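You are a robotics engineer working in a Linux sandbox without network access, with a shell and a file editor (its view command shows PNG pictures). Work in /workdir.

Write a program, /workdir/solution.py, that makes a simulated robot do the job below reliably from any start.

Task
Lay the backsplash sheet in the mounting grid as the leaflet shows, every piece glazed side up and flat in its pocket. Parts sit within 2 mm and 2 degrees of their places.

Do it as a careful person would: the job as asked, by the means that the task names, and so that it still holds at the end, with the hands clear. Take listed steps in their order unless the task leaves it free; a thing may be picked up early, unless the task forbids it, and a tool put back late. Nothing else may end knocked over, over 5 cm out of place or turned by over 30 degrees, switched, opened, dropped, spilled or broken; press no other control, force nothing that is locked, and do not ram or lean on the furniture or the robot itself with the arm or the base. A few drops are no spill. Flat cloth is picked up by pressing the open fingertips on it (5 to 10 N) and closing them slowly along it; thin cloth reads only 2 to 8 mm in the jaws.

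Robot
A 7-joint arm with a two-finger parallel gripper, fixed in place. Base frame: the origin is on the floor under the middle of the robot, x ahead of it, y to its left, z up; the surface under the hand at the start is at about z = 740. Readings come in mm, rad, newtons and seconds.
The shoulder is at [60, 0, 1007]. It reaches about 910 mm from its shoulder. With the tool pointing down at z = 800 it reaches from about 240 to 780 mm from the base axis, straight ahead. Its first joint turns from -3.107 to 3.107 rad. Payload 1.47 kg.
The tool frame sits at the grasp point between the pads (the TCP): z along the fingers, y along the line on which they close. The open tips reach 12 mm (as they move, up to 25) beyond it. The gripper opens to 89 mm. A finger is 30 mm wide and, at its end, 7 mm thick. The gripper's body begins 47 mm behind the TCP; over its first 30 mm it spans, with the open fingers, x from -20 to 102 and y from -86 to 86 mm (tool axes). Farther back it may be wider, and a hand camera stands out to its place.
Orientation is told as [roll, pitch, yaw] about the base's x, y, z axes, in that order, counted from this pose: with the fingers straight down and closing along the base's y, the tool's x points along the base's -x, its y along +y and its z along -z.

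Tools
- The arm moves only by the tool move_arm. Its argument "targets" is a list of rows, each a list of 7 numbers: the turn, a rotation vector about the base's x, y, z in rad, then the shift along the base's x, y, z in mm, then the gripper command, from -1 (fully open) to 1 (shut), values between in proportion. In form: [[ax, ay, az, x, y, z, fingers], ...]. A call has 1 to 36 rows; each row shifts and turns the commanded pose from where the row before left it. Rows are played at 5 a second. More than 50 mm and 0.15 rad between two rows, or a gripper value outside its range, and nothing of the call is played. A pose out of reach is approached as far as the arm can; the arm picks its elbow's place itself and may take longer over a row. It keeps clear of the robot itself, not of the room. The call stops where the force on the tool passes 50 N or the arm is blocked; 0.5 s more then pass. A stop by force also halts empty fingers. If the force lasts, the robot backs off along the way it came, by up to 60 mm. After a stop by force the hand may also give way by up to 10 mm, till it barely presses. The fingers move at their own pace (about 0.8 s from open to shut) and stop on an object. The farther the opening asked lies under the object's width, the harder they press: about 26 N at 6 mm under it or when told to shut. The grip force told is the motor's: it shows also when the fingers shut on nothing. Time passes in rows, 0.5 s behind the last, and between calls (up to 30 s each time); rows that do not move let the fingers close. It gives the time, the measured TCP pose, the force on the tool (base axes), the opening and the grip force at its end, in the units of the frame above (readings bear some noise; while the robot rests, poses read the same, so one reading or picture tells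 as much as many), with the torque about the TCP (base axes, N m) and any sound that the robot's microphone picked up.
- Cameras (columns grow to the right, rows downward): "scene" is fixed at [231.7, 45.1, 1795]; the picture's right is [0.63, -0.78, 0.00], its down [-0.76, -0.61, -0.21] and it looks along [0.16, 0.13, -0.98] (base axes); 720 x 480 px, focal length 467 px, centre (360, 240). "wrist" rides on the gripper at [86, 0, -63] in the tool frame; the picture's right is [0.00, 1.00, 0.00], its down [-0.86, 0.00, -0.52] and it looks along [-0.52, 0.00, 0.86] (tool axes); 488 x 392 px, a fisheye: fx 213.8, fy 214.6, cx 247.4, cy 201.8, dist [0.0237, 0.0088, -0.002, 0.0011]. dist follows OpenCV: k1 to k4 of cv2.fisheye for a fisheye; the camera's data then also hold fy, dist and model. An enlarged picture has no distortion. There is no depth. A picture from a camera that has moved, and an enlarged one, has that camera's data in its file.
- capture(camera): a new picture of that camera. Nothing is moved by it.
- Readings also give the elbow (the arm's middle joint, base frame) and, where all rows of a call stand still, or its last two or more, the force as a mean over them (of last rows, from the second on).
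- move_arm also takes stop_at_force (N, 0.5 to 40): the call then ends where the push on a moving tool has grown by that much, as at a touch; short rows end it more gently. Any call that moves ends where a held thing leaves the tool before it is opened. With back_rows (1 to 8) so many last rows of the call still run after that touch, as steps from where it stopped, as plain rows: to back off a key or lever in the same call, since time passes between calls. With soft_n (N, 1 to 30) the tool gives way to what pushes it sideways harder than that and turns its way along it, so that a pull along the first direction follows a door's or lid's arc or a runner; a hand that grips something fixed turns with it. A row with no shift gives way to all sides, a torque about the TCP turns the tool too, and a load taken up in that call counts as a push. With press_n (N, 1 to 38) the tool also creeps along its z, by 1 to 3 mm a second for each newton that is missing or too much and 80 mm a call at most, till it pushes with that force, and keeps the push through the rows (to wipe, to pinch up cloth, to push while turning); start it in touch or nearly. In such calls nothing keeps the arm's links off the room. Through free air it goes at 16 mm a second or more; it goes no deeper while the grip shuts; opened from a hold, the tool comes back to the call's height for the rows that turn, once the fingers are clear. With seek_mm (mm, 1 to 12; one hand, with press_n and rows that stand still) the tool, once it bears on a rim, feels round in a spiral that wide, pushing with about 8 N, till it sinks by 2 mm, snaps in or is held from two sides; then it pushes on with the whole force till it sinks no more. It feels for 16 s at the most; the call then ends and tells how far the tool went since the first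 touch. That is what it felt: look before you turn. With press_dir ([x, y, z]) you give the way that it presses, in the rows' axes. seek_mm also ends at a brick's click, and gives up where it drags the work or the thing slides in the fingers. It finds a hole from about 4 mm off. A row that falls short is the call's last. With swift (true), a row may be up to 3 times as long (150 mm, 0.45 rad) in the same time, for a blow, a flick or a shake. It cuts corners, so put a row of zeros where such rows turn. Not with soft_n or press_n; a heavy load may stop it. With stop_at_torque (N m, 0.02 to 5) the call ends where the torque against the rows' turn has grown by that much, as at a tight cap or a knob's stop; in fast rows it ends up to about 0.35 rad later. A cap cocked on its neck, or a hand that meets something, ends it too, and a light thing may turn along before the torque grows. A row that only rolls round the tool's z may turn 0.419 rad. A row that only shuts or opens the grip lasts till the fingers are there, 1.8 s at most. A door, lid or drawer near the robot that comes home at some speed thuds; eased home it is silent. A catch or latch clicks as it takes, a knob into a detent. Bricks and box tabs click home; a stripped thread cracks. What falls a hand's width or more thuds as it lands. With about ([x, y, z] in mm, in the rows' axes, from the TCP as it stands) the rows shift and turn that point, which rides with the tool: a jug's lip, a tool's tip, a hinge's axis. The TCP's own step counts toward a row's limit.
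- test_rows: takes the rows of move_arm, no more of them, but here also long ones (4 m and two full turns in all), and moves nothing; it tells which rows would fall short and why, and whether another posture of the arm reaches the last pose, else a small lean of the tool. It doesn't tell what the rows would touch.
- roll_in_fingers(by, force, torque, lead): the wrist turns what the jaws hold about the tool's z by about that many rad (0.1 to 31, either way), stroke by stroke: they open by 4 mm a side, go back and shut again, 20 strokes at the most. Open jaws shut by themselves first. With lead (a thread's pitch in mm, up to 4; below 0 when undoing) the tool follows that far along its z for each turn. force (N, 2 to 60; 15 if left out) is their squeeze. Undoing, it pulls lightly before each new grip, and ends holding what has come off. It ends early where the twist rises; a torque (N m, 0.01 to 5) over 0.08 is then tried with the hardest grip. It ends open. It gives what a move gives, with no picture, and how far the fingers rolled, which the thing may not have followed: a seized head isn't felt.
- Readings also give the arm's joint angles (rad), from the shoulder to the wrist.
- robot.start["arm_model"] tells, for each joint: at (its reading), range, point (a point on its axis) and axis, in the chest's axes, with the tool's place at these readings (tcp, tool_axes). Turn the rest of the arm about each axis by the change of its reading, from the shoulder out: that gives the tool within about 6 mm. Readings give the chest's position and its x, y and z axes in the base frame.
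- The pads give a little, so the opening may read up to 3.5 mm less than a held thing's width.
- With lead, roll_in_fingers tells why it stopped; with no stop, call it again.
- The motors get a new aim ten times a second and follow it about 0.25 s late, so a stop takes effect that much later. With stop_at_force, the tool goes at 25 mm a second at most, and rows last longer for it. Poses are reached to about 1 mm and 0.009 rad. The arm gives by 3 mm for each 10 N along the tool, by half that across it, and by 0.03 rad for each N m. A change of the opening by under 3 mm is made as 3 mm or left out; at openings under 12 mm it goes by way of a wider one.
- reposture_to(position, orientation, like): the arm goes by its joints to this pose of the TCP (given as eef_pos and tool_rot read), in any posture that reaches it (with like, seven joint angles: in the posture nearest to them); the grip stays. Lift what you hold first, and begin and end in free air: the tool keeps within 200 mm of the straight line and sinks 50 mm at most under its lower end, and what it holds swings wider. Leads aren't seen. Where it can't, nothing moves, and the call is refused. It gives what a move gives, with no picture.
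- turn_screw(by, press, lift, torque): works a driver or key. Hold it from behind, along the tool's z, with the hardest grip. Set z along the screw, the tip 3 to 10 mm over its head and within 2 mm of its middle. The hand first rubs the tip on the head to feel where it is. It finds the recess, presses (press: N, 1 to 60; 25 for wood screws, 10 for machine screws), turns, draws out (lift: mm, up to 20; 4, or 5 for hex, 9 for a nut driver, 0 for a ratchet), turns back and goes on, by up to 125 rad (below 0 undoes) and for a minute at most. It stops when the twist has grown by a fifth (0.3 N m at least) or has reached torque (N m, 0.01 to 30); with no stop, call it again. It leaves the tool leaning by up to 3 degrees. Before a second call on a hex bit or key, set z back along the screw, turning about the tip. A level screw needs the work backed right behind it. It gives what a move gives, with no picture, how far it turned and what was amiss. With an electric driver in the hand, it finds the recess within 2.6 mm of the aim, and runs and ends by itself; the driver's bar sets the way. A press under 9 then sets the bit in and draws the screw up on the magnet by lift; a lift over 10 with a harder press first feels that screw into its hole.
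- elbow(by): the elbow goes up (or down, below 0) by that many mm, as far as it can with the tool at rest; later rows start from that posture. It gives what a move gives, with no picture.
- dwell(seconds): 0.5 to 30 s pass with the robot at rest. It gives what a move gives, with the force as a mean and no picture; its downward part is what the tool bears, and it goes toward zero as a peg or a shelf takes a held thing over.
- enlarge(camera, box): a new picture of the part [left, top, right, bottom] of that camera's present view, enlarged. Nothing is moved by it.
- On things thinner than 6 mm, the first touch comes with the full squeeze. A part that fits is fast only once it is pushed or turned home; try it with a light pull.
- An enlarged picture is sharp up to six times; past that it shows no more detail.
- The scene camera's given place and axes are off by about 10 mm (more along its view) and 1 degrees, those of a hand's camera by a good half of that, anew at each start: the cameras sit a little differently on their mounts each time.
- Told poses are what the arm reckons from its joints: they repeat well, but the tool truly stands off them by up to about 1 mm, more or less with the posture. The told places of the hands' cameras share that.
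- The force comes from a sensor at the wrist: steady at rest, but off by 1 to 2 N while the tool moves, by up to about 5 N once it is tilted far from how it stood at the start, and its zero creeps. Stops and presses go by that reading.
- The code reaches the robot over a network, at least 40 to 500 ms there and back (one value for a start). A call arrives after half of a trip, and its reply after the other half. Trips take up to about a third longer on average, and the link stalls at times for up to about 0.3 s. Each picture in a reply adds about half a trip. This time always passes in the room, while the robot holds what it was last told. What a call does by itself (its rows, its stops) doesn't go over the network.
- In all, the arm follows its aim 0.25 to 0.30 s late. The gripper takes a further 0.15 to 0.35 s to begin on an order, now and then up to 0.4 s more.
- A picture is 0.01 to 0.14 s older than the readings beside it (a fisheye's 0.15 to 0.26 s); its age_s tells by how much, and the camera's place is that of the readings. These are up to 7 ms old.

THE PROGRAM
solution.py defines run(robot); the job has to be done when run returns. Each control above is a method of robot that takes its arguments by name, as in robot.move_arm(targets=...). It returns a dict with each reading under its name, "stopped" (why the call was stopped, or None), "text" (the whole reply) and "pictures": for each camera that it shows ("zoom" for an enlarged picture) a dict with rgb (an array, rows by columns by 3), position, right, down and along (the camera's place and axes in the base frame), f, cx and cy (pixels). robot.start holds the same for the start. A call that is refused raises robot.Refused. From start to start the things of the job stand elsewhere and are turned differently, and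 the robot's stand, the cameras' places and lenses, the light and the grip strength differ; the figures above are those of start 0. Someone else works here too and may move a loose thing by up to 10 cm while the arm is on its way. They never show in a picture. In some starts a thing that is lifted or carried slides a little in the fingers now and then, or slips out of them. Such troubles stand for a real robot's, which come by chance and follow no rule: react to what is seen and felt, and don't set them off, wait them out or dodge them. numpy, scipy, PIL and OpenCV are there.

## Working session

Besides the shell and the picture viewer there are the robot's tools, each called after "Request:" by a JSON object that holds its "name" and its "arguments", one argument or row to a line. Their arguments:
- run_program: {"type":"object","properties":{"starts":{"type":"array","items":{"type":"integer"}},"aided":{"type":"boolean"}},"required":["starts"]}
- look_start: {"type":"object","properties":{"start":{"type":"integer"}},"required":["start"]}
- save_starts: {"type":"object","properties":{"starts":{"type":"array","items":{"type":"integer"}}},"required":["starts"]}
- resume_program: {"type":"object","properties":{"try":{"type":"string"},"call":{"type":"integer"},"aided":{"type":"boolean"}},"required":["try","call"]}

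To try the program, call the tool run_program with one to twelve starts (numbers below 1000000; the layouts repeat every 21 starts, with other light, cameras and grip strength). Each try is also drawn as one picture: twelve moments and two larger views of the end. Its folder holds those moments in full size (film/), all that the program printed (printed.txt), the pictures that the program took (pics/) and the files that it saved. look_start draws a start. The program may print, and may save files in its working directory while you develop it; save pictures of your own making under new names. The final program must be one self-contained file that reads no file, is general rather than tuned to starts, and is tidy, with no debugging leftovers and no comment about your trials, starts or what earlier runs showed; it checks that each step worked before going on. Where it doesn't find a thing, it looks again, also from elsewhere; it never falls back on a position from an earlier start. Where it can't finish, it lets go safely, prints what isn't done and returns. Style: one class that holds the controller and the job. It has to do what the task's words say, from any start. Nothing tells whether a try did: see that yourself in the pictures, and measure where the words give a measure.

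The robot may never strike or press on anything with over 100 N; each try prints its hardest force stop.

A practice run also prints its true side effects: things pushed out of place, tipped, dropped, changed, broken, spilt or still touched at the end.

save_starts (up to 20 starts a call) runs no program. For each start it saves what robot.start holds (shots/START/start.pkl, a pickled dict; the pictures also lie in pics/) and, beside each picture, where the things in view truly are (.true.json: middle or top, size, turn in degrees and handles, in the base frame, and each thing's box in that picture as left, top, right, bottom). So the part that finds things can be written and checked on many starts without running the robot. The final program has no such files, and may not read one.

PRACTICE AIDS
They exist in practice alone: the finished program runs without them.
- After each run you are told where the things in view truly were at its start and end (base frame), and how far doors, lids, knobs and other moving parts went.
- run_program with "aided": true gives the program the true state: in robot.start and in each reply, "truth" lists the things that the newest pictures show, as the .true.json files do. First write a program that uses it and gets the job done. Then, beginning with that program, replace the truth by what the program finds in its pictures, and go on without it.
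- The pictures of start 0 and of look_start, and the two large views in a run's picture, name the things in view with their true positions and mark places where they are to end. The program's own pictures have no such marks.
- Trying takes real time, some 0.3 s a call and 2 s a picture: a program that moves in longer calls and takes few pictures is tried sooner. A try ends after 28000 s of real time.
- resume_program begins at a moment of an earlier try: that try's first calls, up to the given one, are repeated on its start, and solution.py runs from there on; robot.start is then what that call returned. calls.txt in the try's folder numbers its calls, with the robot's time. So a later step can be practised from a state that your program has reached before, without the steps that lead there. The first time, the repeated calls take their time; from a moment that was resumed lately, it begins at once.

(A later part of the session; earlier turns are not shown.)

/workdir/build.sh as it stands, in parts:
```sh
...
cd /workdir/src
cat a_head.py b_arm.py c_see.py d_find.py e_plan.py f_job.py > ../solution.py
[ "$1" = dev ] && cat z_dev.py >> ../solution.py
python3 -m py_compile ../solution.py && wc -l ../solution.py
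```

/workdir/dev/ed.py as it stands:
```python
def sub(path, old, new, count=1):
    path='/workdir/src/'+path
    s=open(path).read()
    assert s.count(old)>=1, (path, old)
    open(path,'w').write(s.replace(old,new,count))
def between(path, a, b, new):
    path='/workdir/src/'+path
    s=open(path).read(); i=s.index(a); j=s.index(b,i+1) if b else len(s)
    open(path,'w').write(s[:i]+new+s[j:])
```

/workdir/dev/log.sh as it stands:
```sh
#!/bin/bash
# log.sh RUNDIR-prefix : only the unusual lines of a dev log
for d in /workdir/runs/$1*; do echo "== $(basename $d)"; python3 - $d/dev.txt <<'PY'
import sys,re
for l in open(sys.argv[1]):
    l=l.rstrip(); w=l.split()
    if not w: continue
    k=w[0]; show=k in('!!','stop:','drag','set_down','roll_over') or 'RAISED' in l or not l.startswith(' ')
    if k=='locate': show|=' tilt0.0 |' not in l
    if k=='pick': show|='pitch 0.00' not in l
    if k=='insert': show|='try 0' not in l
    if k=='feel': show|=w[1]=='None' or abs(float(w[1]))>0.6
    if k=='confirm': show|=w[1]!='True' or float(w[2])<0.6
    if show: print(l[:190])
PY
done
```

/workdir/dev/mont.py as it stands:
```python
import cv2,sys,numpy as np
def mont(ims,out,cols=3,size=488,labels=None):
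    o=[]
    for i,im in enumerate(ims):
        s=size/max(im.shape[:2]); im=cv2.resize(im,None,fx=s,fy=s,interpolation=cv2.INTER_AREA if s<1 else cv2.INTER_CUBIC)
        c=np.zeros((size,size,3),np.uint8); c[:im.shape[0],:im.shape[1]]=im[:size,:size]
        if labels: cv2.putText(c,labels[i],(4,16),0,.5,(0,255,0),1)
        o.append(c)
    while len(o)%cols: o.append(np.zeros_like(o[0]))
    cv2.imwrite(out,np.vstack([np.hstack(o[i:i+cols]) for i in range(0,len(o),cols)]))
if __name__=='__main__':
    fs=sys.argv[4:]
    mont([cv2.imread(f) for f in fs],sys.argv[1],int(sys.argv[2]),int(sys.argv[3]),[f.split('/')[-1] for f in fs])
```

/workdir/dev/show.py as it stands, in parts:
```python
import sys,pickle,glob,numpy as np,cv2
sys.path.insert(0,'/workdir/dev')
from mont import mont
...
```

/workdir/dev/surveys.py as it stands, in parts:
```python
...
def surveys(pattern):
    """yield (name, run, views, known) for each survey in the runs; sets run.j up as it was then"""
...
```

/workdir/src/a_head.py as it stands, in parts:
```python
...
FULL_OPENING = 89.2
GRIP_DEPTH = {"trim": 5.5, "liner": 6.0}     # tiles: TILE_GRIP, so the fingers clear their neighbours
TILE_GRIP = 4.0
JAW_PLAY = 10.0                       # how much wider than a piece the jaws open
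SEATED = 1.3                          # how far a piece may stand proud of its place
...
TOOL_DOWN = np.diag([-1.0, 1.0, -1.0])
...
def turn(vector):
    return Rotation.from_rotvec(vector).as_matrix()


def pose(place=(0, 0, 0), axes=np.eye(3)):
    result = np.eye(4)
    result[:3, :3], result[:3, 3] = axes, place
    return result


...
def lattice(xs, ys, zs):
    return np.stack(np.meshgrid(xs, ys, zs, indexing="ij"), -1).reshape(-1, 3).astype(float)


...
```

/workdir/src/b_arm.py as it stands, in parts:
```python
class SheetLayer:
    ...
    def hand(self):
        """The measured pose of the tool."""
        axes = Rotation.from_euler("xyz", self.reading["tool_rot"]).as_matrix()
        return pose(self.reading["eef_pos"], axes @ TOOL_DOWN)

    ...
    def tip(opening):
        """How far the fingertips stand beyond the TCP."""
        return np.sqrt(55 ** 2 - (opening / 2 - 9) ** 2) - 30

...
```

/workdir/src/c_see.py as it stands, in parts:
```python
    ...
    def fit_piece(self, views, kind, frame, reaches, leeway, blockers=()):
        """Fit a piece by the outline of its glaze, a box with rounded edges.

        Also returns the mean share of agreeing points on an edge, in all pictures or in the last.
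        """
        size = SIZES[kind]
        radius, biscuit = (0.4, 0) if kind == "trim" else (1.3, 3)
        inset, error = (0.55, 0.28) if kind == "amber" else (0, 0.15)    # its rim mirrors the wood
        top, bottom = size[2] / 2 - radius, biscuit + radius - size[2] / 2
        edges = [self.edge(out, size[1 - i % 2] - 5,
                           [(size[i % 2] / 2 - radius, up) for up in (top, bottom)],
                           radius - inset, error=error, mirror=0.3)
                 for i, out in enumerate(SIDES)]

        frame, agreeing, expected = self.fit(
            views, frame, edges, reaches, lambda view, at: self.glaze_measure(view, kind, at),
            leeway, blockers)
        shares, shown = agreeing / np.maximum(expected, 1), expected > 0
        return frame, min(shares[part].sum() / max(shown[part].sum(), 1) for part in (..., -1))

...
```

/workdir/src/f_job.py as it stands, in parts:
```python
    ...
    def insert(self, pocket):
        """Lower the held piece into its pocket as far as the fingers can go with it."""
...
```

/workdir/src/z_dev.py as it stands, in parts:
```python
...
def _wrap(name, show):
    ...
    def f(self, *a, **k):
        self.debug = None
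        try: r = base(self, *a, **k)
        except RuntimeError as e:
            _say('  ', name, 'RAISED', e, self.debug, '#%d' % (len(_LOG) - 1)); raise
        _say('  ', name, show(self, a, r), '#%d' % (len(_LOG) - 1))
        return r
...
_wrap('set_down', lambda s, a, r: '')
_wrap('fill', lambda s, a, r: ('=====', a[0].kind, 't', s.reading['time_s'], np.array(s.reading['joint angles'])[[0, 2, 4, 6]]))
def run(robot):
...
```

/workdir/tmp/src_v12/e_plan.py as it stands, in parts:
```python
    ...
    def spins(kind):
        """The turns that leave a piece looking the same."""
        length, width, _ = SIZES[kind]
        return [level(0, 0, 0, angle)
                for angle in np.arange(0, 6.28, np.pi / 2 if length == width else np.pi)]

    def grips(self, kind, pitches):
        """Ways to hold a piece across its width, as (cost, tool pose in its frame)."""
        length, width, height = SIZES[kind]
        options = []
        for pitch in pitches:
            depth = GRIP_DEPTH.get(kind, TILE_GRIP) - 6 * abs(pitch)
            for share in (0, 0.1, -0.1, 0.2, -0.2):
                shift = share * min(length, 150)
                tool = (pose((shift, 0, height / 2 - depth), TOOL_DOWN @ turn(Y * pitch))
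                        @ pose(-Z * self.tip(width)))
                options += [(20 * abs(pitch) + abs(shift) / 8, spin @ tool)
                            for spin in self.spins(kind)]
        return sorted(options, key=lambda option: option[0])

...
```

```bash
cd /workdir; dev/log.sh 015_start2 | cut -c1-170; head -20 runs/015_start4/dev.txt | cut -c1-150;  dev/log.sh 015_start16 | cut -c1-170; dev/log.sh 015_start1/ | head -16 | cut -c1-170
```

```text
== 015_start2
   locate liner [642.02 196.78 761.45] yaw45.5 tilt2.3 | free [642.02 196.78 761.45] yaw45.5 tilt2.3 0.77 751.80 0.43 #23
   insert RAISED the liner piece has slipped out None #23
!! Looking again: the liner piece has slipped out
   locate liner [523.79 397.01 756.67] yaw106.8 tilt7.7 | free [523.79 397.01 756.67] yaw106.8 tilt7.7 0.93 751.84 0.71 751.80 0.71 #27
   locate liner [526.27 395.2  762.45] yaw107.3 tilt2.6 | free [526.27 395.2  762.45] yaw107.3 tilt2.6 0.77 751.84 0.44 756.80 0.54 751.80 0.45 #29
   locate RAISED the liner piece isn't where it was seen [526.51 394.87 762.69] yaw107.2 tilt2.7 0.63 751.84 0.59 756.80 0.51 751.80 0.59 #30
!! Looking again: the liner piece isn't where it was seen
   locate liner [472.76 293.52 746.  ] yaw44.8 tilt24.3 | free [472.76 293.52 746.  ] yaw44.8 tilt24.3 0.65 #34
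   locate RAISED the liner piece isn't where it was seen [472.99 293.77 748.5 ] yaw44.8 tilt25.2 0.08 #36
!! Looking again: the liner piece isn't where it was seen
   locate liner [524.62 396.26 758.2 ] yaw107.1 tilt4.9 | free [524.62 396.26 758.2 ] yaw107.1 tilt4.9 0.97 751.84 0.74 756.80 0.54 751.80 0.74 #40
   locate RAISED the liner piece isn't where it was seen [524.   394.59 762.43] yaw106.3 tilt11.9 0.56 #42
!! Looking again: the liner piece isn't where it was seen
   locate RAISED the liner piece isn't where it was seen [526.89 396.92 764.78] yaw106.6 tilt2.0 0.65 751.84 0.54 756.80 0.46 751.80 0.50 #46
!! Looking again: the liner piece isn't where it was seen
   locate liner [523.35 399.03 750.11] yaw106.8 tilt10.4 | free [523.35 399.03 750.11] yaw106.8 tilt10.4 0.80 #50
   locate RAISED the liner piece isn't where it was seen [525.05 395.45 762.14] yaw106.3 tilt0.7 0.18 751.84 0.30 756.80 0.45 751.80 0.28 #52
!! Looking again: the liner piece isn't where it was seen
   locate liner [523.58 397.6  755.42] yaw107.3 tilt18.0 | free [523.58 397.6  755.42] yaw107.3 tilt18.0 0.94 #56
   locate liner [523.19 394.02 763.39] yaw106.2 tilt17.0 | free [523.19 394.02 763.39] yaw106.2 tilt17.0 0.62 #58
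   locate liner [522.91 393.71 763.77] yaw105.9 tilt23.5 | free [522.91 393.71 763.77] yaw105.9 tilt23.5 0.66 #59
   feel 4.10 #62
   feel -3.33 #63
   drag [-0.59 -1.34 -0.  ] #63
   feel 4.60 #63
   feel None #64
   feel 4.10 #64
   confirm False None #65
!! Looking again: the liner piece didn't go into its pocket
   feel 4.10 #71
   feel -4.13 #72
   stop: stopped in row 8: the force on the tool passed its limit at 50 N (the  [493.2 499.1 795.8] [ 0.4 -0.1  1.5]
   drag [-0.01 -0.57 -0.  ] #72
   feel 4.40 #72
   feel -3.76 #73
   drag [ 0.36 -0.75 -0.  ] #73
   feel 4.40 #73
   confirm False None #74
!! Looking again: the liner piece didn't go into its pocket
   locate RAISED the liner piece isn't where it was seen [407.84 200.88 747.92] yaw135.3 tilt0.1 0.25 739.80 0.25 #78
!! Looking again: the liner piece isn't where it was seen
   locate RAISED the liner piece isn't where it was seen [470.51 519.18 764.9 ] yaw135.3 tilt0.1 0.22 756.80 0.22 751.84 0.22 #82
!! Looking again: the liner piece isn't where it was seen
   fill RAISED a liner piece couldn't be laid {'liner': [(np.float64(0.24408445354894484), array([[ -0.71,  -0.71,   0.  , 486.84],
!! Stopped: a liner piece couldn't be laid
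!! Not laid: liner, teal, teal, teal, cream, cream, cream, red, red, amber, amber
   spot_grid [397.8 432.9 752. ] yaw45.0 tilt0.0 0.35 #1
   spot_grid [636.9 194.1 752. ] yaw-42.0 tilt0.0 0.41 #2
   spot_grid [447.7 416.  752. ] yaw-42.0 tilt0.0 0.40 #3
   spot_grid [646.1 186.3 752. ] yaw-42.0 tilt0.0 0.38 #4
   spot_grid [449.2 420.4 752. ] yaw-42.0 tilt0.0 0.40 #5
   spot_grid [637.8 196.4 752. ] yaw-39.0 tilt0.0 0.37 #6
   spot_grid [446.7 417.  752. ] yaw-42.0 tilt0.0 0.46 #7
   spot_grid [638.5 196.3 752. ] yaw-39.0 tilt0.0 0.37 #8
   spot_grid [448.7 418.8 752. ] yaw-42.0 tilt0.0 0.41 #9
   spot_grid [450.8 401.9 752. ] yaw-42.0 tilt0.0 0.42 #10
   spot_grid [637.5 194.8 752. ] yaw-42.0 tilt0.0 0.38 #11
   spot_grid [448.9 419.4 752. ] yaw-42.0 tilt0.0 0.43 #12
   spot_grid [767.3 -11.7 752. ] yaw-42.0 tilt0.0 0.27 #13
   spot_grid [454.5 453.9 752. ] yaw48.0 tilt0.0 0.35 #14
   spot_grid [638.4 193.7 752. ] yaw-42.0 tilt0.0 0.39 #15
   learn_bench RAISED the mounting grid isn't to be seen 0.39 #15
!! Looking again: the mounting grid isn't to be seen
   spot_grid [637.9 196.2 752. ] yaw-42.0 tilt0.0 0.39 #16
   spot_grid [445.4 417.2 752. ] yaw-42.0 tilt0.0 0.41 #17
   spot_grid [637.9 192.2 752. ] yaw-42.0 tilt0.0 0.38 #18
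== 015_start16
   locate RAISED the liner piece isn't where it was seen [711.83 195.91 759.94] yaw45.1 tilt0.6 0.49 751.90 0.49 #23
!! Looking again: the liner piece isn't where it was seen
   insert RAISED the liner piece has slipped out None #30
!! Looking again: the liner piece has slipped out
   locate liner [712.01 198.38 747.66] yaw45.7 tilt0.9 | free [712.01 198.38 747.66] yaw45.7 tilt0.9 0.95 #34
   locate RAISED the liner piece isn't where it was seen [710.08 196.45 759.84] yaw45.4 tilt0.4 0.61 751.90 0.59 #37
!! Looking again: the liner piece isn't where it was seen
   locate teal [275.09 514.21 756.85] yaw41.9 tilt0.7 | free [275.09 514.21 756.85] yaw41.9 tilt0.7 1.00 751.90 0.75 #50
   insert RAISED the teal piece has slipped out None #50
!! Looking again: the teal piece has slipped out
   insert RAISED the teal piece has slipped out None #61
!! Looking again: the teal piece has slipped out
   locate teal [340.43 481.69 754.5 ] yaw43.4 tilt22.3 | free [340.43 481.69 754.5 ] yaw43.4 tilt22.3 1.00 #65
   locate teal [340.28 481.79 754.38] yaw43.5 tilt22.6 | free [340.28 481.79 754.38] yaw43.5 tilt22.6 1.00 #67
   feel -1.89 #67
   drag [-18.47  50.74   0.  ] #67
   locate RAISED the teal piece isn't where it was seen [321.07 533.31 756.88] yaw42.0 tilt0.2 0.25 751.90 0.25 #68
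!! Looking again: the teal piece isn't where it was seen
   locate teal [340.41 481.77 754.14] yaw43.5 tilt22.0 | free [340.41 481.77 754.14] yaw43.5 tilt22.0 1.00 #72
   locate teal [340.26 481.97 754.02] yaw43.4 tilt22.7 | free [340.26 481.97 754.02] yaw43.4 tilt22.7 1.00 #74
   feel -1.45 #74
   drag [-18.47  50.74   0.  ] #74
   locate RAISED the teal piece isn't where it was seen [321.37 533.15 756.91] yaw42.0 tilt0.2 0.25 751.90 0.25 #75
!! Looking again: the teal piece isn't where it was seen
   locate teal [340.62 481.77 754.35] yaw43.5 tilt22.1 | free [340.62 481.77 754.35] yaw43.5 tilt22.1 1.00 #79
   locate teal [340.39 481.96 754.05] yaw43.5 tilt22.6 | free [340.39 481.96 754.05] yaw43.5 tilt22.6 1.00 #81
   feel -1.59 #81
   drag [-30.85  36.77   0.  ] #81
   locate RAISED the teal piece isn't where it was seen [307.39 520.98 756.78] yaw42.0 tilt0.2 0.25 751.90 0.25 #82
!! Looking again: the teal piece isn't where it was seen
   locate teal [340.57 481.67 754.18] yaw43.5 tilt22.0 | free [340.57 481.67 754.18] yaw43.5 tilt22.0 1.00 #86
   locate teal [340.38 481.63 754.32] yaw43.6 tilt22.2 | free [340.38 481.63 754.32] yaw43.6 tilt22.2 1.00 #88
   feel -1.47 #88
   drag [-18.47  50.74   0.  ] #88
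   locate RAISED the teal piece isn't where it was seen [320.93 533.4  756.86] yaw42.0 tilt0.2 0.25 751.90 0.25 #89
!! Looking again: the teal piece isn't where it was seen
   locate teal [340.56 481.92 754.3 ] yaw43.5 tilt22.4 | free [340.56 481.92 754.3 ] yaw43.5 tilt22.4 1.00 #93
   locate teal [340.33 481.97 754.24] yaw43.6 tilt22.4 | free [340.33 481.97 754.24] yaw43.6 tilt22.4 1.00 #95
   feel -1.61 #95
   drag [-18.47  50.74   0.  ] #95
   fill RAISED a teal piece couldn't be laid None #95
!! Stopped: a teal piece couldn't be laid
!! Not laid: teal, teal, cream, cream, cream, red, red, amber, amber
== calls.txt
== dev.txt
== film
== film.png
== log.pkl
== pics
== printed.txt
== solution.pyTraceback (most recent call last):
  File "<stdin>", line 2, in <module>
NotADirectoryError: [Errno 20] Not a directory: '/workdir/runs/015_start1/calls.txt/dev.txt'
Traceback (most recent call last):
  File "<stdin>", line 2, in <module>
NotADirectoryError: [Errno 20] Not a directory: '/workdir/runs/015_start1/dev.txt/dev.txt'
Traceback (most recent call last):
  File "<stdin>", line 2, in <module>
FileNotFoundError: [Errno 2] No such file or directory: '/workdir/runs/015_start1/film/dev.txt'
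Traceback (most recent call last):
  File "<stdin>", line 2, in <module>
NotADirectoryError: [Errno 20] Not a directory: '/workdir/runs/015_start1/film.png/dev.txt'
Traceback (most recent call last):
  File "<stdin>", line 2, in <module>
NotADirectoryError: [Errno 20] Not a directory: '/workdir/runs/015_start1/log.pkl/dev.txt'
Traceback (most recent call last):
  File "<stdin>", line 2, in <module>
FileNotFoundError: [Errno 2] No such file or directory: '/workdir/runs/015_start1/pics/dev.txt'
Traceback (most recent call last):
  File "<stdin>", line 2, in <module>
NotADirectoryError: [Errno 20] Not a directory: '/workdir/runs/015_start1/printed.txt/dev.txt'
Traceback (most recent call last):
  File "<stdin>", line 2, in <module>
NotADirectoryError: [Errno 20] Not a directory: '/workdir/runs/015_start1/solution.py/dev.txt'
```

```bash
cd /workdir; grep -B2 "slipped out" runs/015_start1/dev.txt runs/015_start16/dev.txt runs/015_start19/dev.txt runs/015_start2/dev.txt -h | grep -v "^--" | grep -v '!!' | cut -c1-130; grep -n "can't be taken" runs/015_start1/dev.txt | head -1; python3 dev/show.py 015_start2 5 320 23 25r 27 29 30 58 59 62r 63 64 ; cp tmp/m.png tmp/a.png;  python3 dev/show.py 015_start16 5 320 21 22 23 32r 34 36 37 63r 65 68; cp tmp/m.png tmp/b.png; python3 -c "
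import cv2,numpy as np
a,b=cv2.imread('tmp/a.png'),cv2.imread('tmp/b.png'); cv2.imwrite('tmp/m.png',np.vstack([a,b]))"
```

```text
   settle True  [ 0.45  0.31  0.25 -0.23 -0.    0.1 ]
   pick [ 0.    0.   23.92] pitch 0.00 open 48.10 21.90 [-0.45  0.6  23.76] #35
   insert RAISED the teal piece has slipped out None #35
   settle True  [ 0.79  0.59  0.22 -0.11 -0.17  0.17]
   pick [ 0.    0.   23.92] pitch 0.00 open 48.10 22.20 [-0.88  0.55 24.  ] #61
   insert RAISED the cream piece has slipped out None #61
   settle True [-0.81 -0.11  0.45] [0.47 0.31 0.75] [ 0.94  0.26  0.05  0.23  0.11 -0.13]
   pick [ 0.    0.   26.99] pitch 0.00 open 16.10 21.40 [-1.   -0.29 27.24] #30
   insert RAISED the liner piece has slipped out None #30
   settle True  [ 0.63 -0.55 -0.35 -0.22 -0.05 -0.26]
   pick [ 0.    0.   23.92] pitch 0.00 open 48.10 27.10 [-0.68  0.   24.46] #50
   insert RAISED the teal piece has slipped out None #50
   settle True  [ 0.29 -0.62  0.08  0.17  0.11  0.08]
   pick [ 0.    0.   23.92] pitch 0.00 open 48.10 27.40 [-0.47  0.13 24.13] #61
   insert RAISED the teal piece has slipped out None #61
   settle True  [-0.15 -0.33  0.05  0.17  0.11 -0.23]
   pick [ 0.    0.   23.92] pitch 0.00 open 48.10 27.30 [ 0.09  0.05 24.16] #84
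   insert RAISED the red piece has slipped out None #84
   settle True [0.71 0.16 0.65] [ 0.92  0.07 -0.42  0.2   0.03 -0.09]
   pick [ 0.    0.   26.99] pitch 0.00 open 16.00 21.20 [-1.    0.34 27.51] #23
   insert RAISED the liner piece has slipped out None #23
108:!! Looking again: the cream piece can't be taken as it lies
```

View /workdir/tmp/m.png

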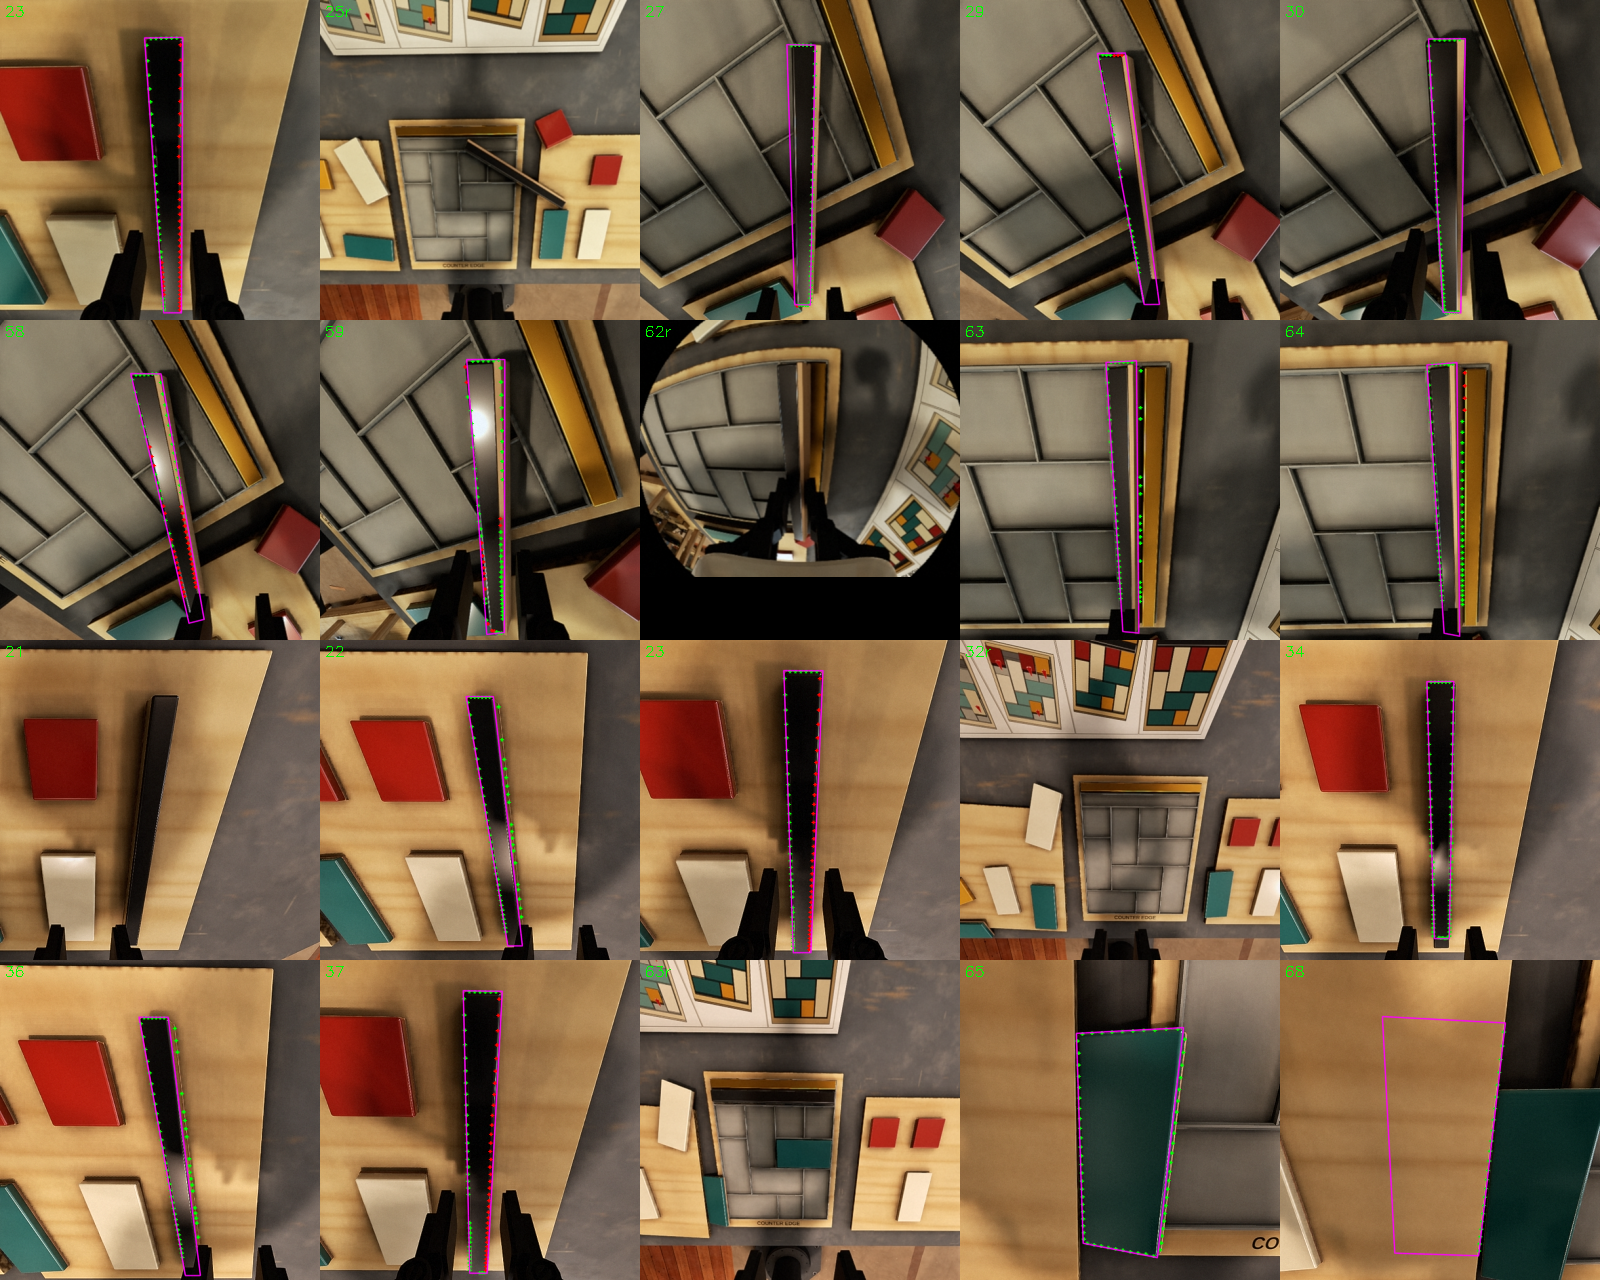

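```bash
cd /workdir
sed -i 's#for d in /workdir/runs/$1\*; do#for d in $(ls -d /workdir/runs/$1* /workdir/runs/$1 2>/dev/null | sort -u | { [ -d /workdir/runs/$1 ] \&\& grep "$1\\$" || cat; }); do#' dev/log.sh
python3 - <<'EOF'
import sys; sys.path.insert(0,'/workdir/dev')
from ed import *
between('a_head.py','GRIP_DEPTH =','JAW_PLAY','')
sub('e_plan.py','''        for pitch in pitches:
            depth = GRIP_DEPTH.get(kind, TILE_GRIP) - 6 * abs(pitch)
            for share in (0, 0.1, -0.1, 0.2, -0.2):
                shift = share * min(length, 150)
                tool = (pose((shift, 0, height / 2 - depth), TOOL_DOWN @ turn(Y * pitch))
                        @ pose(-Z * self.tip(width)))
                options += [(20 * abs(pitch) + abs(shift) / 8, spin @ tool)
                            for spin in self.spins(kind)]
''','''        deepest = min(height - 2, 11)
        for shift, depth, pitch in lattice(np.array([0, 0.1, -0.1, 0.2, -0.2]) * min(length, 150),
                                           (deepest, deepest - 2, 4), pitches):
            tips = pose((shift, 0, height / 2 - depth + 12 * abs(pitch)), TOOL_DOWN @ turn(Y * pitch))
            cost = 20 * abs(pitch) + abs(shift) / 8 + (deepest - depth) / 2
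            options += [(cost, spin @ tips @ pose(-Z * self.tip(width))) for spin in self.spins(kind)]
''')
sub('c_see.py','''inset, error = (0.55, 0.28) if kind == "amber" else (0, 0.15)    # its rim mirrors the wood''','''inset, error = MIRRORED_RIM.get(kind, (0, 0.15))''')
sub('a_head.py','''BARS = ''','''MIRRORED_RIM = {"amber": (0.55, 0.28), "liner": (0.4, 0.28)}    # how much of it is lost to sight
BARS = ''')
sub('z_dev.py',"_wrap('fill',","_wrap('attempt', lambda s, a, r: '')\n_wrap('fill',")
sub('z_dev.py',"e, self.debug, '#%d'","e, self.debug if name == 'locate' else self.hand[:3, 3], '#%d'")
EOF
sed -i "s/_wrap('attempt', lambda s, a, r: '')//" src/z_dev.py; ./build.sh dev
```

```text
1516 ../solution.py
```

Request:
{"name": "run_program", "arguments": {
  "starts": [1,2,16,19]
}}

```text
start 1: the program ran to its end; ended at 648 s after 407 calls; force stops 0; side effects: none; picture: runs/016_start1/film.png
truly, at the start (base frame, mm): tile mounting grid middle [424.0, 409.0, 748.0], turned -42.0 degrees; herringbone tile middle [222.0, 529.0, 757.0], turned 48.0 degrees; herringbone tile middle [163.0, 583.0, 757.0], turned 48.0 degrees; herringbone tile middle [46.0, 634.0, 757.0], turned -46.0 degrees; herringbone tile middle [344.0, 679.0, 757.0], turned 61.0 degrees; herringbone tile middle [509.0, 232.0, 757.0], turned 42.0 degrees; herringbone tile middle [563.0, 172.0, 757.0], turned 42.0 degrees; accent tile middle [283.0, 749.0, 753.0], turned -20.0 degrees; accent tile middle [637.0, 350.0, 757.0], turned -101.0 degrees; accent tile middle [662.0, 267.0, 757.0], turned -133.0 degrees; accent tile middle [201.0, 707.0, 757.0], turned 17.0 degrees; pencil liner middle [642.0, 159.0, 760.0], turned 42.0 degrees; brass edge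 trim middle [641.0, 98.0, 758.0], turned -134.0 degrees; trim board middle [603.0, 202.0, 746.0], turned -48.0 degrees
truly, at the end (base frame, mm): tile mounting grid middle [424.0, 409.0, 748.0], turned -42.0 degrees; herringbone tile middle [397.0, 380.0, 757.0], turned 138.0 degrees; herringbone tile middle [430.0, 455.0, 757.0], turned 48.0 degrees; herringbone tile middle [324.0, 375.0, 757.0], turned -42.0 degrees; herringbone tile middle [438.0, 308.0, 757.0], turned 48.0 degrees; herringbone tile middle [471.0, 384.0, 757.0], turned -42.0 degrees; herringbone tile middle [356.0, 451.0, 757.0], turned 49.0 degrees; accent tile middle [382.0, 324.0, 757.0], turned -42.0 degrees; accent tile middle [486.0, 440.0, 757.0], turned -42.0 degrees; accent tile middle [408.0, 509.0, 757.0], turned -132.0 degrees; accent tile middle [524.0, 406.0, 757.0], turned -42.0 degrees; pencil liner middle [491.0, 484.0, 760.0], turned -42.0 degrees; brass edge trim middle [502.0, 498.0, 758.0], turned 138.0 degrees; trim board middle [603.0, 202.0, 746.0], turned -48.0 degrees
Looking again: the teal piece has slipped out
Looking again: the cream piece has slipped out
The sheet is laid.

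start 2: the program ran to its end; ended at 550 s after 381 calls; force stops 0; side effects: none; picture: runs/016_start2/film.png
truly, at the start (base frame, mm): tile mounting grid middle [418.0, 436.0, 748.0], turned -45.0 degrees; herringbone tile middle [219.0, 512.0, 757.0], turned 128.0 degrees; herringbone tile middle [161.0, 611.0, 757.0], turned 47.0 degrees; herringbone tile middle [61.0, 640.0, 755.0], turned 18.0 degrees; herringbone tile middle [334.0, 599.0, 757.0], turned 68.0 degrees; herringbone tile middle [505.0, 261.0, 757.0], turned 45.0 degrees; herringbone tile middle [562.0, 205.0, 757.0], turned 45.0 degrees; accent tile middle [270.0, 659.0, 757.0], turned 44.0 degrees; accent tile middle [620.0, 404.0, 755.0], turned 159.0 degrees; accent tile middle [645.0, 288.0, 757.0], turned 45.0 degrees; accent tile middle [257.0, 750.0, 757.0], turned -57.0 degrees; pencil liner middle [642.0, 195.0, 760.0], turned 45.0 degrees; brass edge trim middle [675.0, 163.0, 758.0], turned 45.0 degrees; trim board middle [601.0, 236.0, 746.0], turned -45.0 degrees
truly, at the end (base frame, mm): tile mounting grid middle [418.0, 436.0, 748.0], turned -45.0 degrees; herringbone tile middle [390.0, 407.0, 757.0], turned 135.0 degrees; herringbone tile middle [427.0, 481.0, 757.0], turned 45.0 degrees; herringbone tile middle [317.0, 407.0, 757.0], turned 135.0 degrees; herringbone tile middle [427.0, 334.0, 757.0], turned 45.0 degrees; herringbone tile middle [464.0, 408.0, 757.0], turned 135.0 degrees; herringbone tile middle [353.0, 480.0, 757.0], turned 45.0 degrees; accent tile middle [519.0, 425.0, 757.0], turned 45.0 degrees; accent tile middle [482.0, 463.0, 757.0], turned 135.0 degrees; accent tile middle [409.0, 536.0, 757.0], turned 45.0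 degrees; accent tile middle [371.0, 352.0, 757.0], turned -45.0 degrees; pencil liner middle [489.0, 506.0, 760.0], turned 135.0 degrees; brass edge trim middle [502.0, 519.0, 758.0], turned 135.0 degrees; trim board middle [601.0, 236.0, 746.0], turned -45.0 degrees; backsplash leaflet middle [661.0, 649.0, 873.0], turned -45.0 degrees; tile board middle [221.0, 611.0, 746.0], turned -46.0 degrees
Looking again: the trim piece isn't where it was seen
The sheet is laid.

start 16: the program ran to its end; ended at 767 s after 467 calls; force stops 0; side effects: none; picture: runs/016_start16/film.png
truly, at the start (base frame, mm): tile mounting grid middle [488.0, 449.0, 748.0], turned -45.0 degrees; herringbone tile middle [276.0, 514.0, 757.0], turned 42.0 degrees; herringbone tile middle [245.0, 597.0, 757.0], turned -131.0 degrees; herringbone tile middle [106.0, 606.0, 755.0], turned -45.0 degrees; herringbone tile middle [414.0, 621.0, 757.0], turned 26.0 degrees; herringbone tile middle [556.0, 276.0, 757.0], turned 49.0 degrees; herringbone tile middle [633.0, 205.0, 757.0], turned 45.0 degrees; accent tile middle [175.0, 661.0, 757.0], turned 64.0 degrees; accent tile middle [660.0, 345.0, 757.0], turned 45.0 degrees; accent tile middle [716.0, 288.0, 757.0], turned 45.0 degrees; accent tile middle [269.0, 765.0, 757.0], turned 121.0 degrees; pencil liner middle [713.0, 195.0, 760.0], turned 45.0 degrees; brass edge trim middle [745.0, 163.0, 758.0], turned 45.0 degrees; tile board middle [272.0, 618.0, 746.0], turned -48.0 degrees
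truly, at the end (base frame, mm): tile mounting grid middle [488.0, 450.0, 748.0], turned -45.0 degrees; herringbone tile middle [460.0, 422.0, 757.0], turned 135.0 degrees; herringbone tile middle [423.0, 495.0, 757.0], turned -135.0 degrees; herringbone tile middle [386.0, 421.0, 757.0], turned -45.0 degrees; herringbone tile middle [496.0, 348.0, 757.0], turned 45.0 degrees; herringbone tile middle [533.0, 421.0, 757.0], turned -45.0 degrees; herringbone tile middle [496.0, 495.0, 757.0], turned 45.0 degrees; accent tile middle [588.0, 439.0, 757.0], turned 45.0 degrees; accent tile middle [478.0, 550.0, 757.0], turned 44.0 degrees; accent tile middle [552.0, 477.0, 757.0], turned 45.0 degrees; accent tile middle [441.0, 366.0, 757.0], turned 135.0 degrees; pencil liner middle [559.0, 520.0, 760.0], turned 135.0 degrees; brass edge trim middle [571.0, 533.0, 758.0], turned 135.0 degrees; tile board middle [272.0, 618.0, 746.0], turned -48.0 degrees; trim board middle [672.0, 236.0, 746.0], turned -45.0 degrees; backsplash leaflet middle [616.0, 728.0, 873.0], turned -45.0 degrees
Looking again: the amber piece didn't go into its pocket
Looking again: the amber piece didn't go into its pocket
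The sheet is laid.

start 19: the program ran to its end; ended at 624 s after 392 calls; force stops 0; side effects: none; picture: runs/016_start19/film.png
truly, at the start (base frame, mm): tile mounting grid middle [350.0, 339.0, 748.0], turned -46.0 degrees; herringbone tile middle [151.0, 444.0, 757.0], turned 42.0 degrees; herringbone tile middle [3.0, 503.0, 754.0], turned -56.0 degrees; herringbone tile middle [45.0, 613.0, 757.0], turned 54.0 degrees; herringbone tile middle [249.0, 532.0, 757.0], turned 42.0 degrees; herringbone tile middle [436.0, 174.0, 757.0], turned 42.0 degrees; herringbone tile middle [489.0, 114.0, 757.0], turned 42.0 degrees; accent tile middle [197.0, 593.0, 757.0], turned 42.0 degrees; accent tile middle [550.0, 265.0, 757.0], turned -170.0 degrees; accent tile middle [577.0, 193.0, 757.0], turned 42.0 degrees; accent tile middle [154.0, 725.0, 756.0], turned -169.0 degrees; pencil liner middle [569.0, 101.0, 760.0], turned 42.0 degrees; brass edge trim middle [599.0, 67.0, 758.0], turned 42.0 degrees; trim board middle [530.0, 144.0, 746.0], turned -48.0 degrees
truly, at the end (base frame, mm): tile mounting grid middle [350.0, 339.0, 748.0], turned -46.0 degrees; herringbone tile middle [321.0, 311.0, 757.0], turned 133.0 degrees; herringbone tile middle [356.0, 237.0, 757.0], turned -136.0 degrees; herringbone tile middle [248.0, 313.0, 757.0], turned 134.0 degrees; herringbone tile middle [360.0, 384.0, 757.0], turned 44.0 degrees; herringbone tile middle [394.0, 309.0, 757.0], turned -46.0 degrees; herringbone tile middle [286.0, 386.0, 757.0], turned 43.0 degrees; accent tile middle [450.0, 327.0, 757.0], turned 44.0 degrees; accent tile middle [414.0, 365.0, 757.0], turned -136.0 degrees; accent tile middle [342.0, 440.0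, 757.0], turned 44.0 degrees; accent tile middle [301.0, 257.0, 757.0], turned 134.0 degrees; pencil liner middle [423.0, 408.0, 760.0], turned 134.0 degrees; brass edge trim middle [435.0, 421.0, 758.0], turned 133.0 degrees; trim board middle [530.0, 144.0, 746.0], turned -48.0 degrees; tile board middle [146.0, 548.0, 746.0], turned -48.0 degrees; backsplash leaflet middle [586.0, 544.0, 873.0], turned -37.0 degrees
Looking again: the teal piece has slipped out
Looking again: the amber piece has slipped out
The sheet is laid.
```

```bash
cd /workdir; dev/log.sh 016 | sed 's/| free.*\(#[0-9]*\)/\1/' | cut -c1-150; for s in 2 16; do grep "check_hold" runs/016_start$s/dev.txt | cut -c15-150; echo; done
```

```text
== 016_start1
   insert RAISED the teal piece has slipped out [470.3 380.1 791.1] #29
!! Looking again: the teal piece has slipped out
   insert [-0.19 -0.26 -5.15  0.03  0.04 -0.18] False 4.36 try 2 #57
   insert RAISED the cream piece has slipped out [495.8 283.7 800.7] #60
!! Looking again: the cream piece has slipped out
   locate cream [344.83 678.22 757.51] yaw61.0 tilt12.9 #76
   locate cream [344.84 678.26 757.63] yaw61.0 tilt12.8 #78
   feel -9.41 #78
   drag [-36.37 -21.    -0.  ] #78
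   locate amber [283.91 748.74 754.69] yaw71.0 tilt17.1 #103
   locate amber [283.8  748.6  755.35] yaw71.2 tilt17.2 #105
   feel -1.28 #105
   drag [-24.63 -67.66   0.  ] #105
!! The sheet is laid.
== 016_start16
   locate teal [275.   514.02 756.56] yaw42.0 tilt0.4 #35
   locate teal [105.   605.76 754.8 ] yaw135.7 tilt22.8 #40
   locate teal [105.13 605.88 754.79] yaw135.6 tilt22.5 #42
   locate teal [104.99 605.79 754.63] yaw135.6 tilt22.6 #43
   feel 4.00 #82
   drag [ 2.44  1.69 -0.  ] #83
   feel 4.20 #83
   drag [ 2.76  2.25 -0.  ] #84
   feel 4.00 #84
   confirm False None #85
!! Looking again: the amber piece didn't go into its pocket
   drag [-28.73 -78.93  -0.  ] #97
   feel 4.10 #102
   feel -0.81 #103
   drag [ 2.38  1.35 -0.  ] #103
   feel 4.30 #103
   drag [-1.11 -2.84 -0.  ] #104
   feel 3.90 #104
   confirm False None #105
!! Looking again: the amber piece didn't go into its pocket
   locate amber [432.09 358.47 761.31] yaw47.2 tilt14.5 #109
   locate amber [431.91 358.34 762.08] yaw46.8 tilt12.7 #111
   insert [ 0.87  0.04 -5.33  0.15 -0.38 -0.3 ] False 4.67 try 1 #118
!! The sheet is laid.
== 016_start19
   locate trim [599.52  67.86 757.31] yaw42.5 tilt0.8 #16
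   insert RAISED the teal piece has slipped out [397.8 296.5 790.9] #30
!! Looking again: the teal piece has slipped out
   feel 3.20 #52
   feel -1.45 #53
   drag [ 1.66 -1.14 -0.  ] #53
   locate cream [  2.26 503.54 754.33] yaw124.3 tilt16.9 #67
   locate cream [  1.92 503.59 753.92] yaw124.4 tilt17.2 #69
   locate cream [  1.88 503.56 753.86] yaw124.3 tilt17.1 #70
   locate amber [153.03 726.27 758.85] yaw11.3 tilt27.2 #93
   locate amber [153.15 726.42 756.97] yaw11.5 tilt26.5 #95
   feel -5.27 #95
   drag [ -6.25 -35.45   0.  ] #95
   insert RAISED the amber piece has slipped out [232.8 567.5 797.5] #97
!! Looking again: the amber piece has slipped out
!! The sheet is laid.
== 016_start2
   locate RAISED the trim piece isn't where it was seen [674.98 164.04 757.12] yaw45.3 tilt2.2 0.51 751.70 0.57 #15
!! Looking again: the trim piece isn't where it was seen
   locate teal [ 61.49 640.98 753.98] yaw17.9 tilt12.0 #47
   locate teal [ 61.44 641.25 753.96] yaw17.8 tilt11.9 #49
   locate teal [ 61.48 641.15 754.31] yaw17.8 tilt12.7 #50
   locate red [620.21 405.89 755.09] yaw71.8 tilt20.7 #79
   locate red [620.21 405.65 754.97] yaw71.8 tilt19.4 #81
   feel -3.18 #81
   drag [-15.   -25.98   0.  ] #81
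   drag [-36.   -62.35   0.  ] #94
!! The sheet is laid.
[-0.28 -0.55 -0.25  0.01 -0.26  0.32] 0.97 [-0.11 -0.47 -1.68  0.01  0.51  0.32] 1.00 in hand [ 0.15  0.55 21.76] #24
[-0.36 -0.15  0.12  0.    0.17 -0.  ] 0.98 [-0.48 -1.27  1.42  0.01 -0.51 -0.09] 0.96 in hand [-0.18  0.43 21.94] #32
[-0.55 -0.08  0.04 -0.    0.06  0.04] 1.00 [-0.42 -0.08  0.02 -0.    0.21  0.05] 1.00 in hand [-1.34  0.51 20.42] #38
[-0.07 -0.39  0.   -0.01  0.03  0.14] 0.88 [-0.05 -0.41 -0.07 -0.01  0.16  0.13] 0.90 in hand [ 0.51  0.86 20.03] #44
[-0.19 -0.13 -0.01 -0.02 -0.    0.35] 0.98 [-2.4   0.03 -0.5  -0.01 -0.89  0.12] 1.00 in hand [ 0.17  0.64 20.22] #52
[ 0.25  0.69 -0.01 -0.01  0.01  0.14] 1.00 [ 0.26  0.7  -0.04 -0.01  0.05  0.14] 1.00 in hand [ 0.32 -0.16 20.27] #58
[ 0.06  0.28  0.07 -0.    0.01 -0.17] 1.00 [ 0.23  0.27  0.18 -0.   -0.01 -0.16] 1.00 in hand [-0.25  0.23 19.55] #64
[-0.06  0.5   0.05  0.01  0.03  0.25] 1.00 [-2.43  0.5  -0.28  0.01 -1.07  0.22] 1.00 in hand [ 0.09 -0.03 19.85] #70
[-1.03  0.    0.05  0.01  0.03  0.07] 0.95 [-0.6  -0.    0.15  0.01  0.7   0.06] 0.95 in hand [-1.09  0.43 20.15] #76
[ 0.   -0.    0.    0.02  0.    0.1 ] 1.00 [ 0.08 -0.    0.02  0.02  0.09  0.1 ] 1.00 in hand [-0.2   0.43 20.02] #85
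[-0.    1.2   0.06  0.04 -0.    0.03] 1.00 [ 0.    0.21  0.21  1.95 -0.    0.03] 1.00 in hand [-1.21  0.43 19.65] #91
[-0.    0.17  0.04  0.03  0.   -0.02] 1.00 [ 0.   -0.77  0.12  2.01  0.   -0.02] 1.00 in hand [-0.42  0.43 20.08] #98

[ 1.39  0.24  0.08 -0.    0.12  0.14] 0.98 [ 1.71  0.24 -1.01 -0.    0.88  0.17] 1.00 in hand [ 0.98 -0.24 21.18] #17
[ 1.01  0.32  0.12 -0.    0.16 -0.08] 0.92 [ 1.55  0.53 -1.59 -0.    1.48 -0.13] 0.94 in hand [ 0.88 -0.44 22.17] #25
[-0.7  -0.48  0.13  0.    0.03 -0.05] 1.00 [-0.34 -0.48  0.36  0.    0.06 -0.07] 1.00 in hand [-1.49  0.25 19.92] #31
[ 0.93  0.57  0.16 -0.    0.01  0.21] 0.98 [ 1.65  0.53  0.73 -0.   -0.1   0.33] 0.98 in hand [ 1.35 -0.69 20.08] #37
[ 0.31  0.12  0.01  0.02 -0.03 -0.07] 1.00 [-1.87 -0.   -0.46  0.02 -1.07  0.11] 1.00 in hand [ 0.58 -0.35 22.03] #45
[-0.39  0.58  0.25 -0.01  0.1   0.18] 1.00 [ 1.15  0.61  0.77 -0.01  0.61  0.18] 1.00 in hand [-0.93 -0.87 20.01] #51
[ 2.15 -1.22 -0.07 -0.   -0.    0.17] 0.50 [-0.13  0.19 -5.31  0.    0.16  0.14] 1.00 in hand [-0.08 -0.54 25.01] #57
[ 0.17  0.19  0.12 -0.01  0.07  0.24] 0.98 [ 4.77 -1.22  5.16  0.   -2.65 -0.34] 0.83 in hand [ 0.08 -0.58 20.5 ] #63
[-0.25 -0.    0.02  0.01  0.02  0.1 ] 1.00 [ 0.04 -0.    0.09  0.01  0.55  0.09] 1.00 in hand [-0.53 -0.44 19.93] #69
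[-0.87  0.    0.05  0.01  0.03  0.08] 1.00 [-0.43 -0.    0.16  0.01  0.82  0.08] 1.00 in hand [-1.09 -0.44 20.08] #75
[ 2.51 -0.   -0.07  0.01 -0.02  0.05] 1.00 [ 2.22  0.   -0.28  0.01 -0.5   0.05] 1.00 in hand [ 2.66 -0.44 20.23] #81
[-1.1   0.   -0.    0.   -0.02  0.02] 0.85 [ 4.76  0.24 -3.26  0.   -9.52  0.08] 0.80 in hand [-0.56 -0.44 24.19] #94
[ 0.   -3.36 -0.08 -0.02  0.   -0.03] 1.00 [ 0.   -3.08 -0.35 -0.28  0.   -0.03] 1.00 in hand [ 3.6  -0.44 20.2 ] #101
[-0.51  0.03 -0.08 -0.    0.01 -0.04] 0.95 [ 2.79  0.02  0.17 -0.    7.65 -0.06] 1.00 in hand [ 9.17 -0.47 23.76] #114
[ 0.86 -0.25 -0.03  0.    0.03 -0.02] 0.79 [ 0.86  0.46 -2.9  -0.    9.54  0.12] 0.93 in hand [10.04 -0.93 26.65] #117
```

```bash
cd /workdir; python3 dev/show.py 016_start16 4 400 51 57 75 81 94 101 114 117
```

```text
(no output)
```

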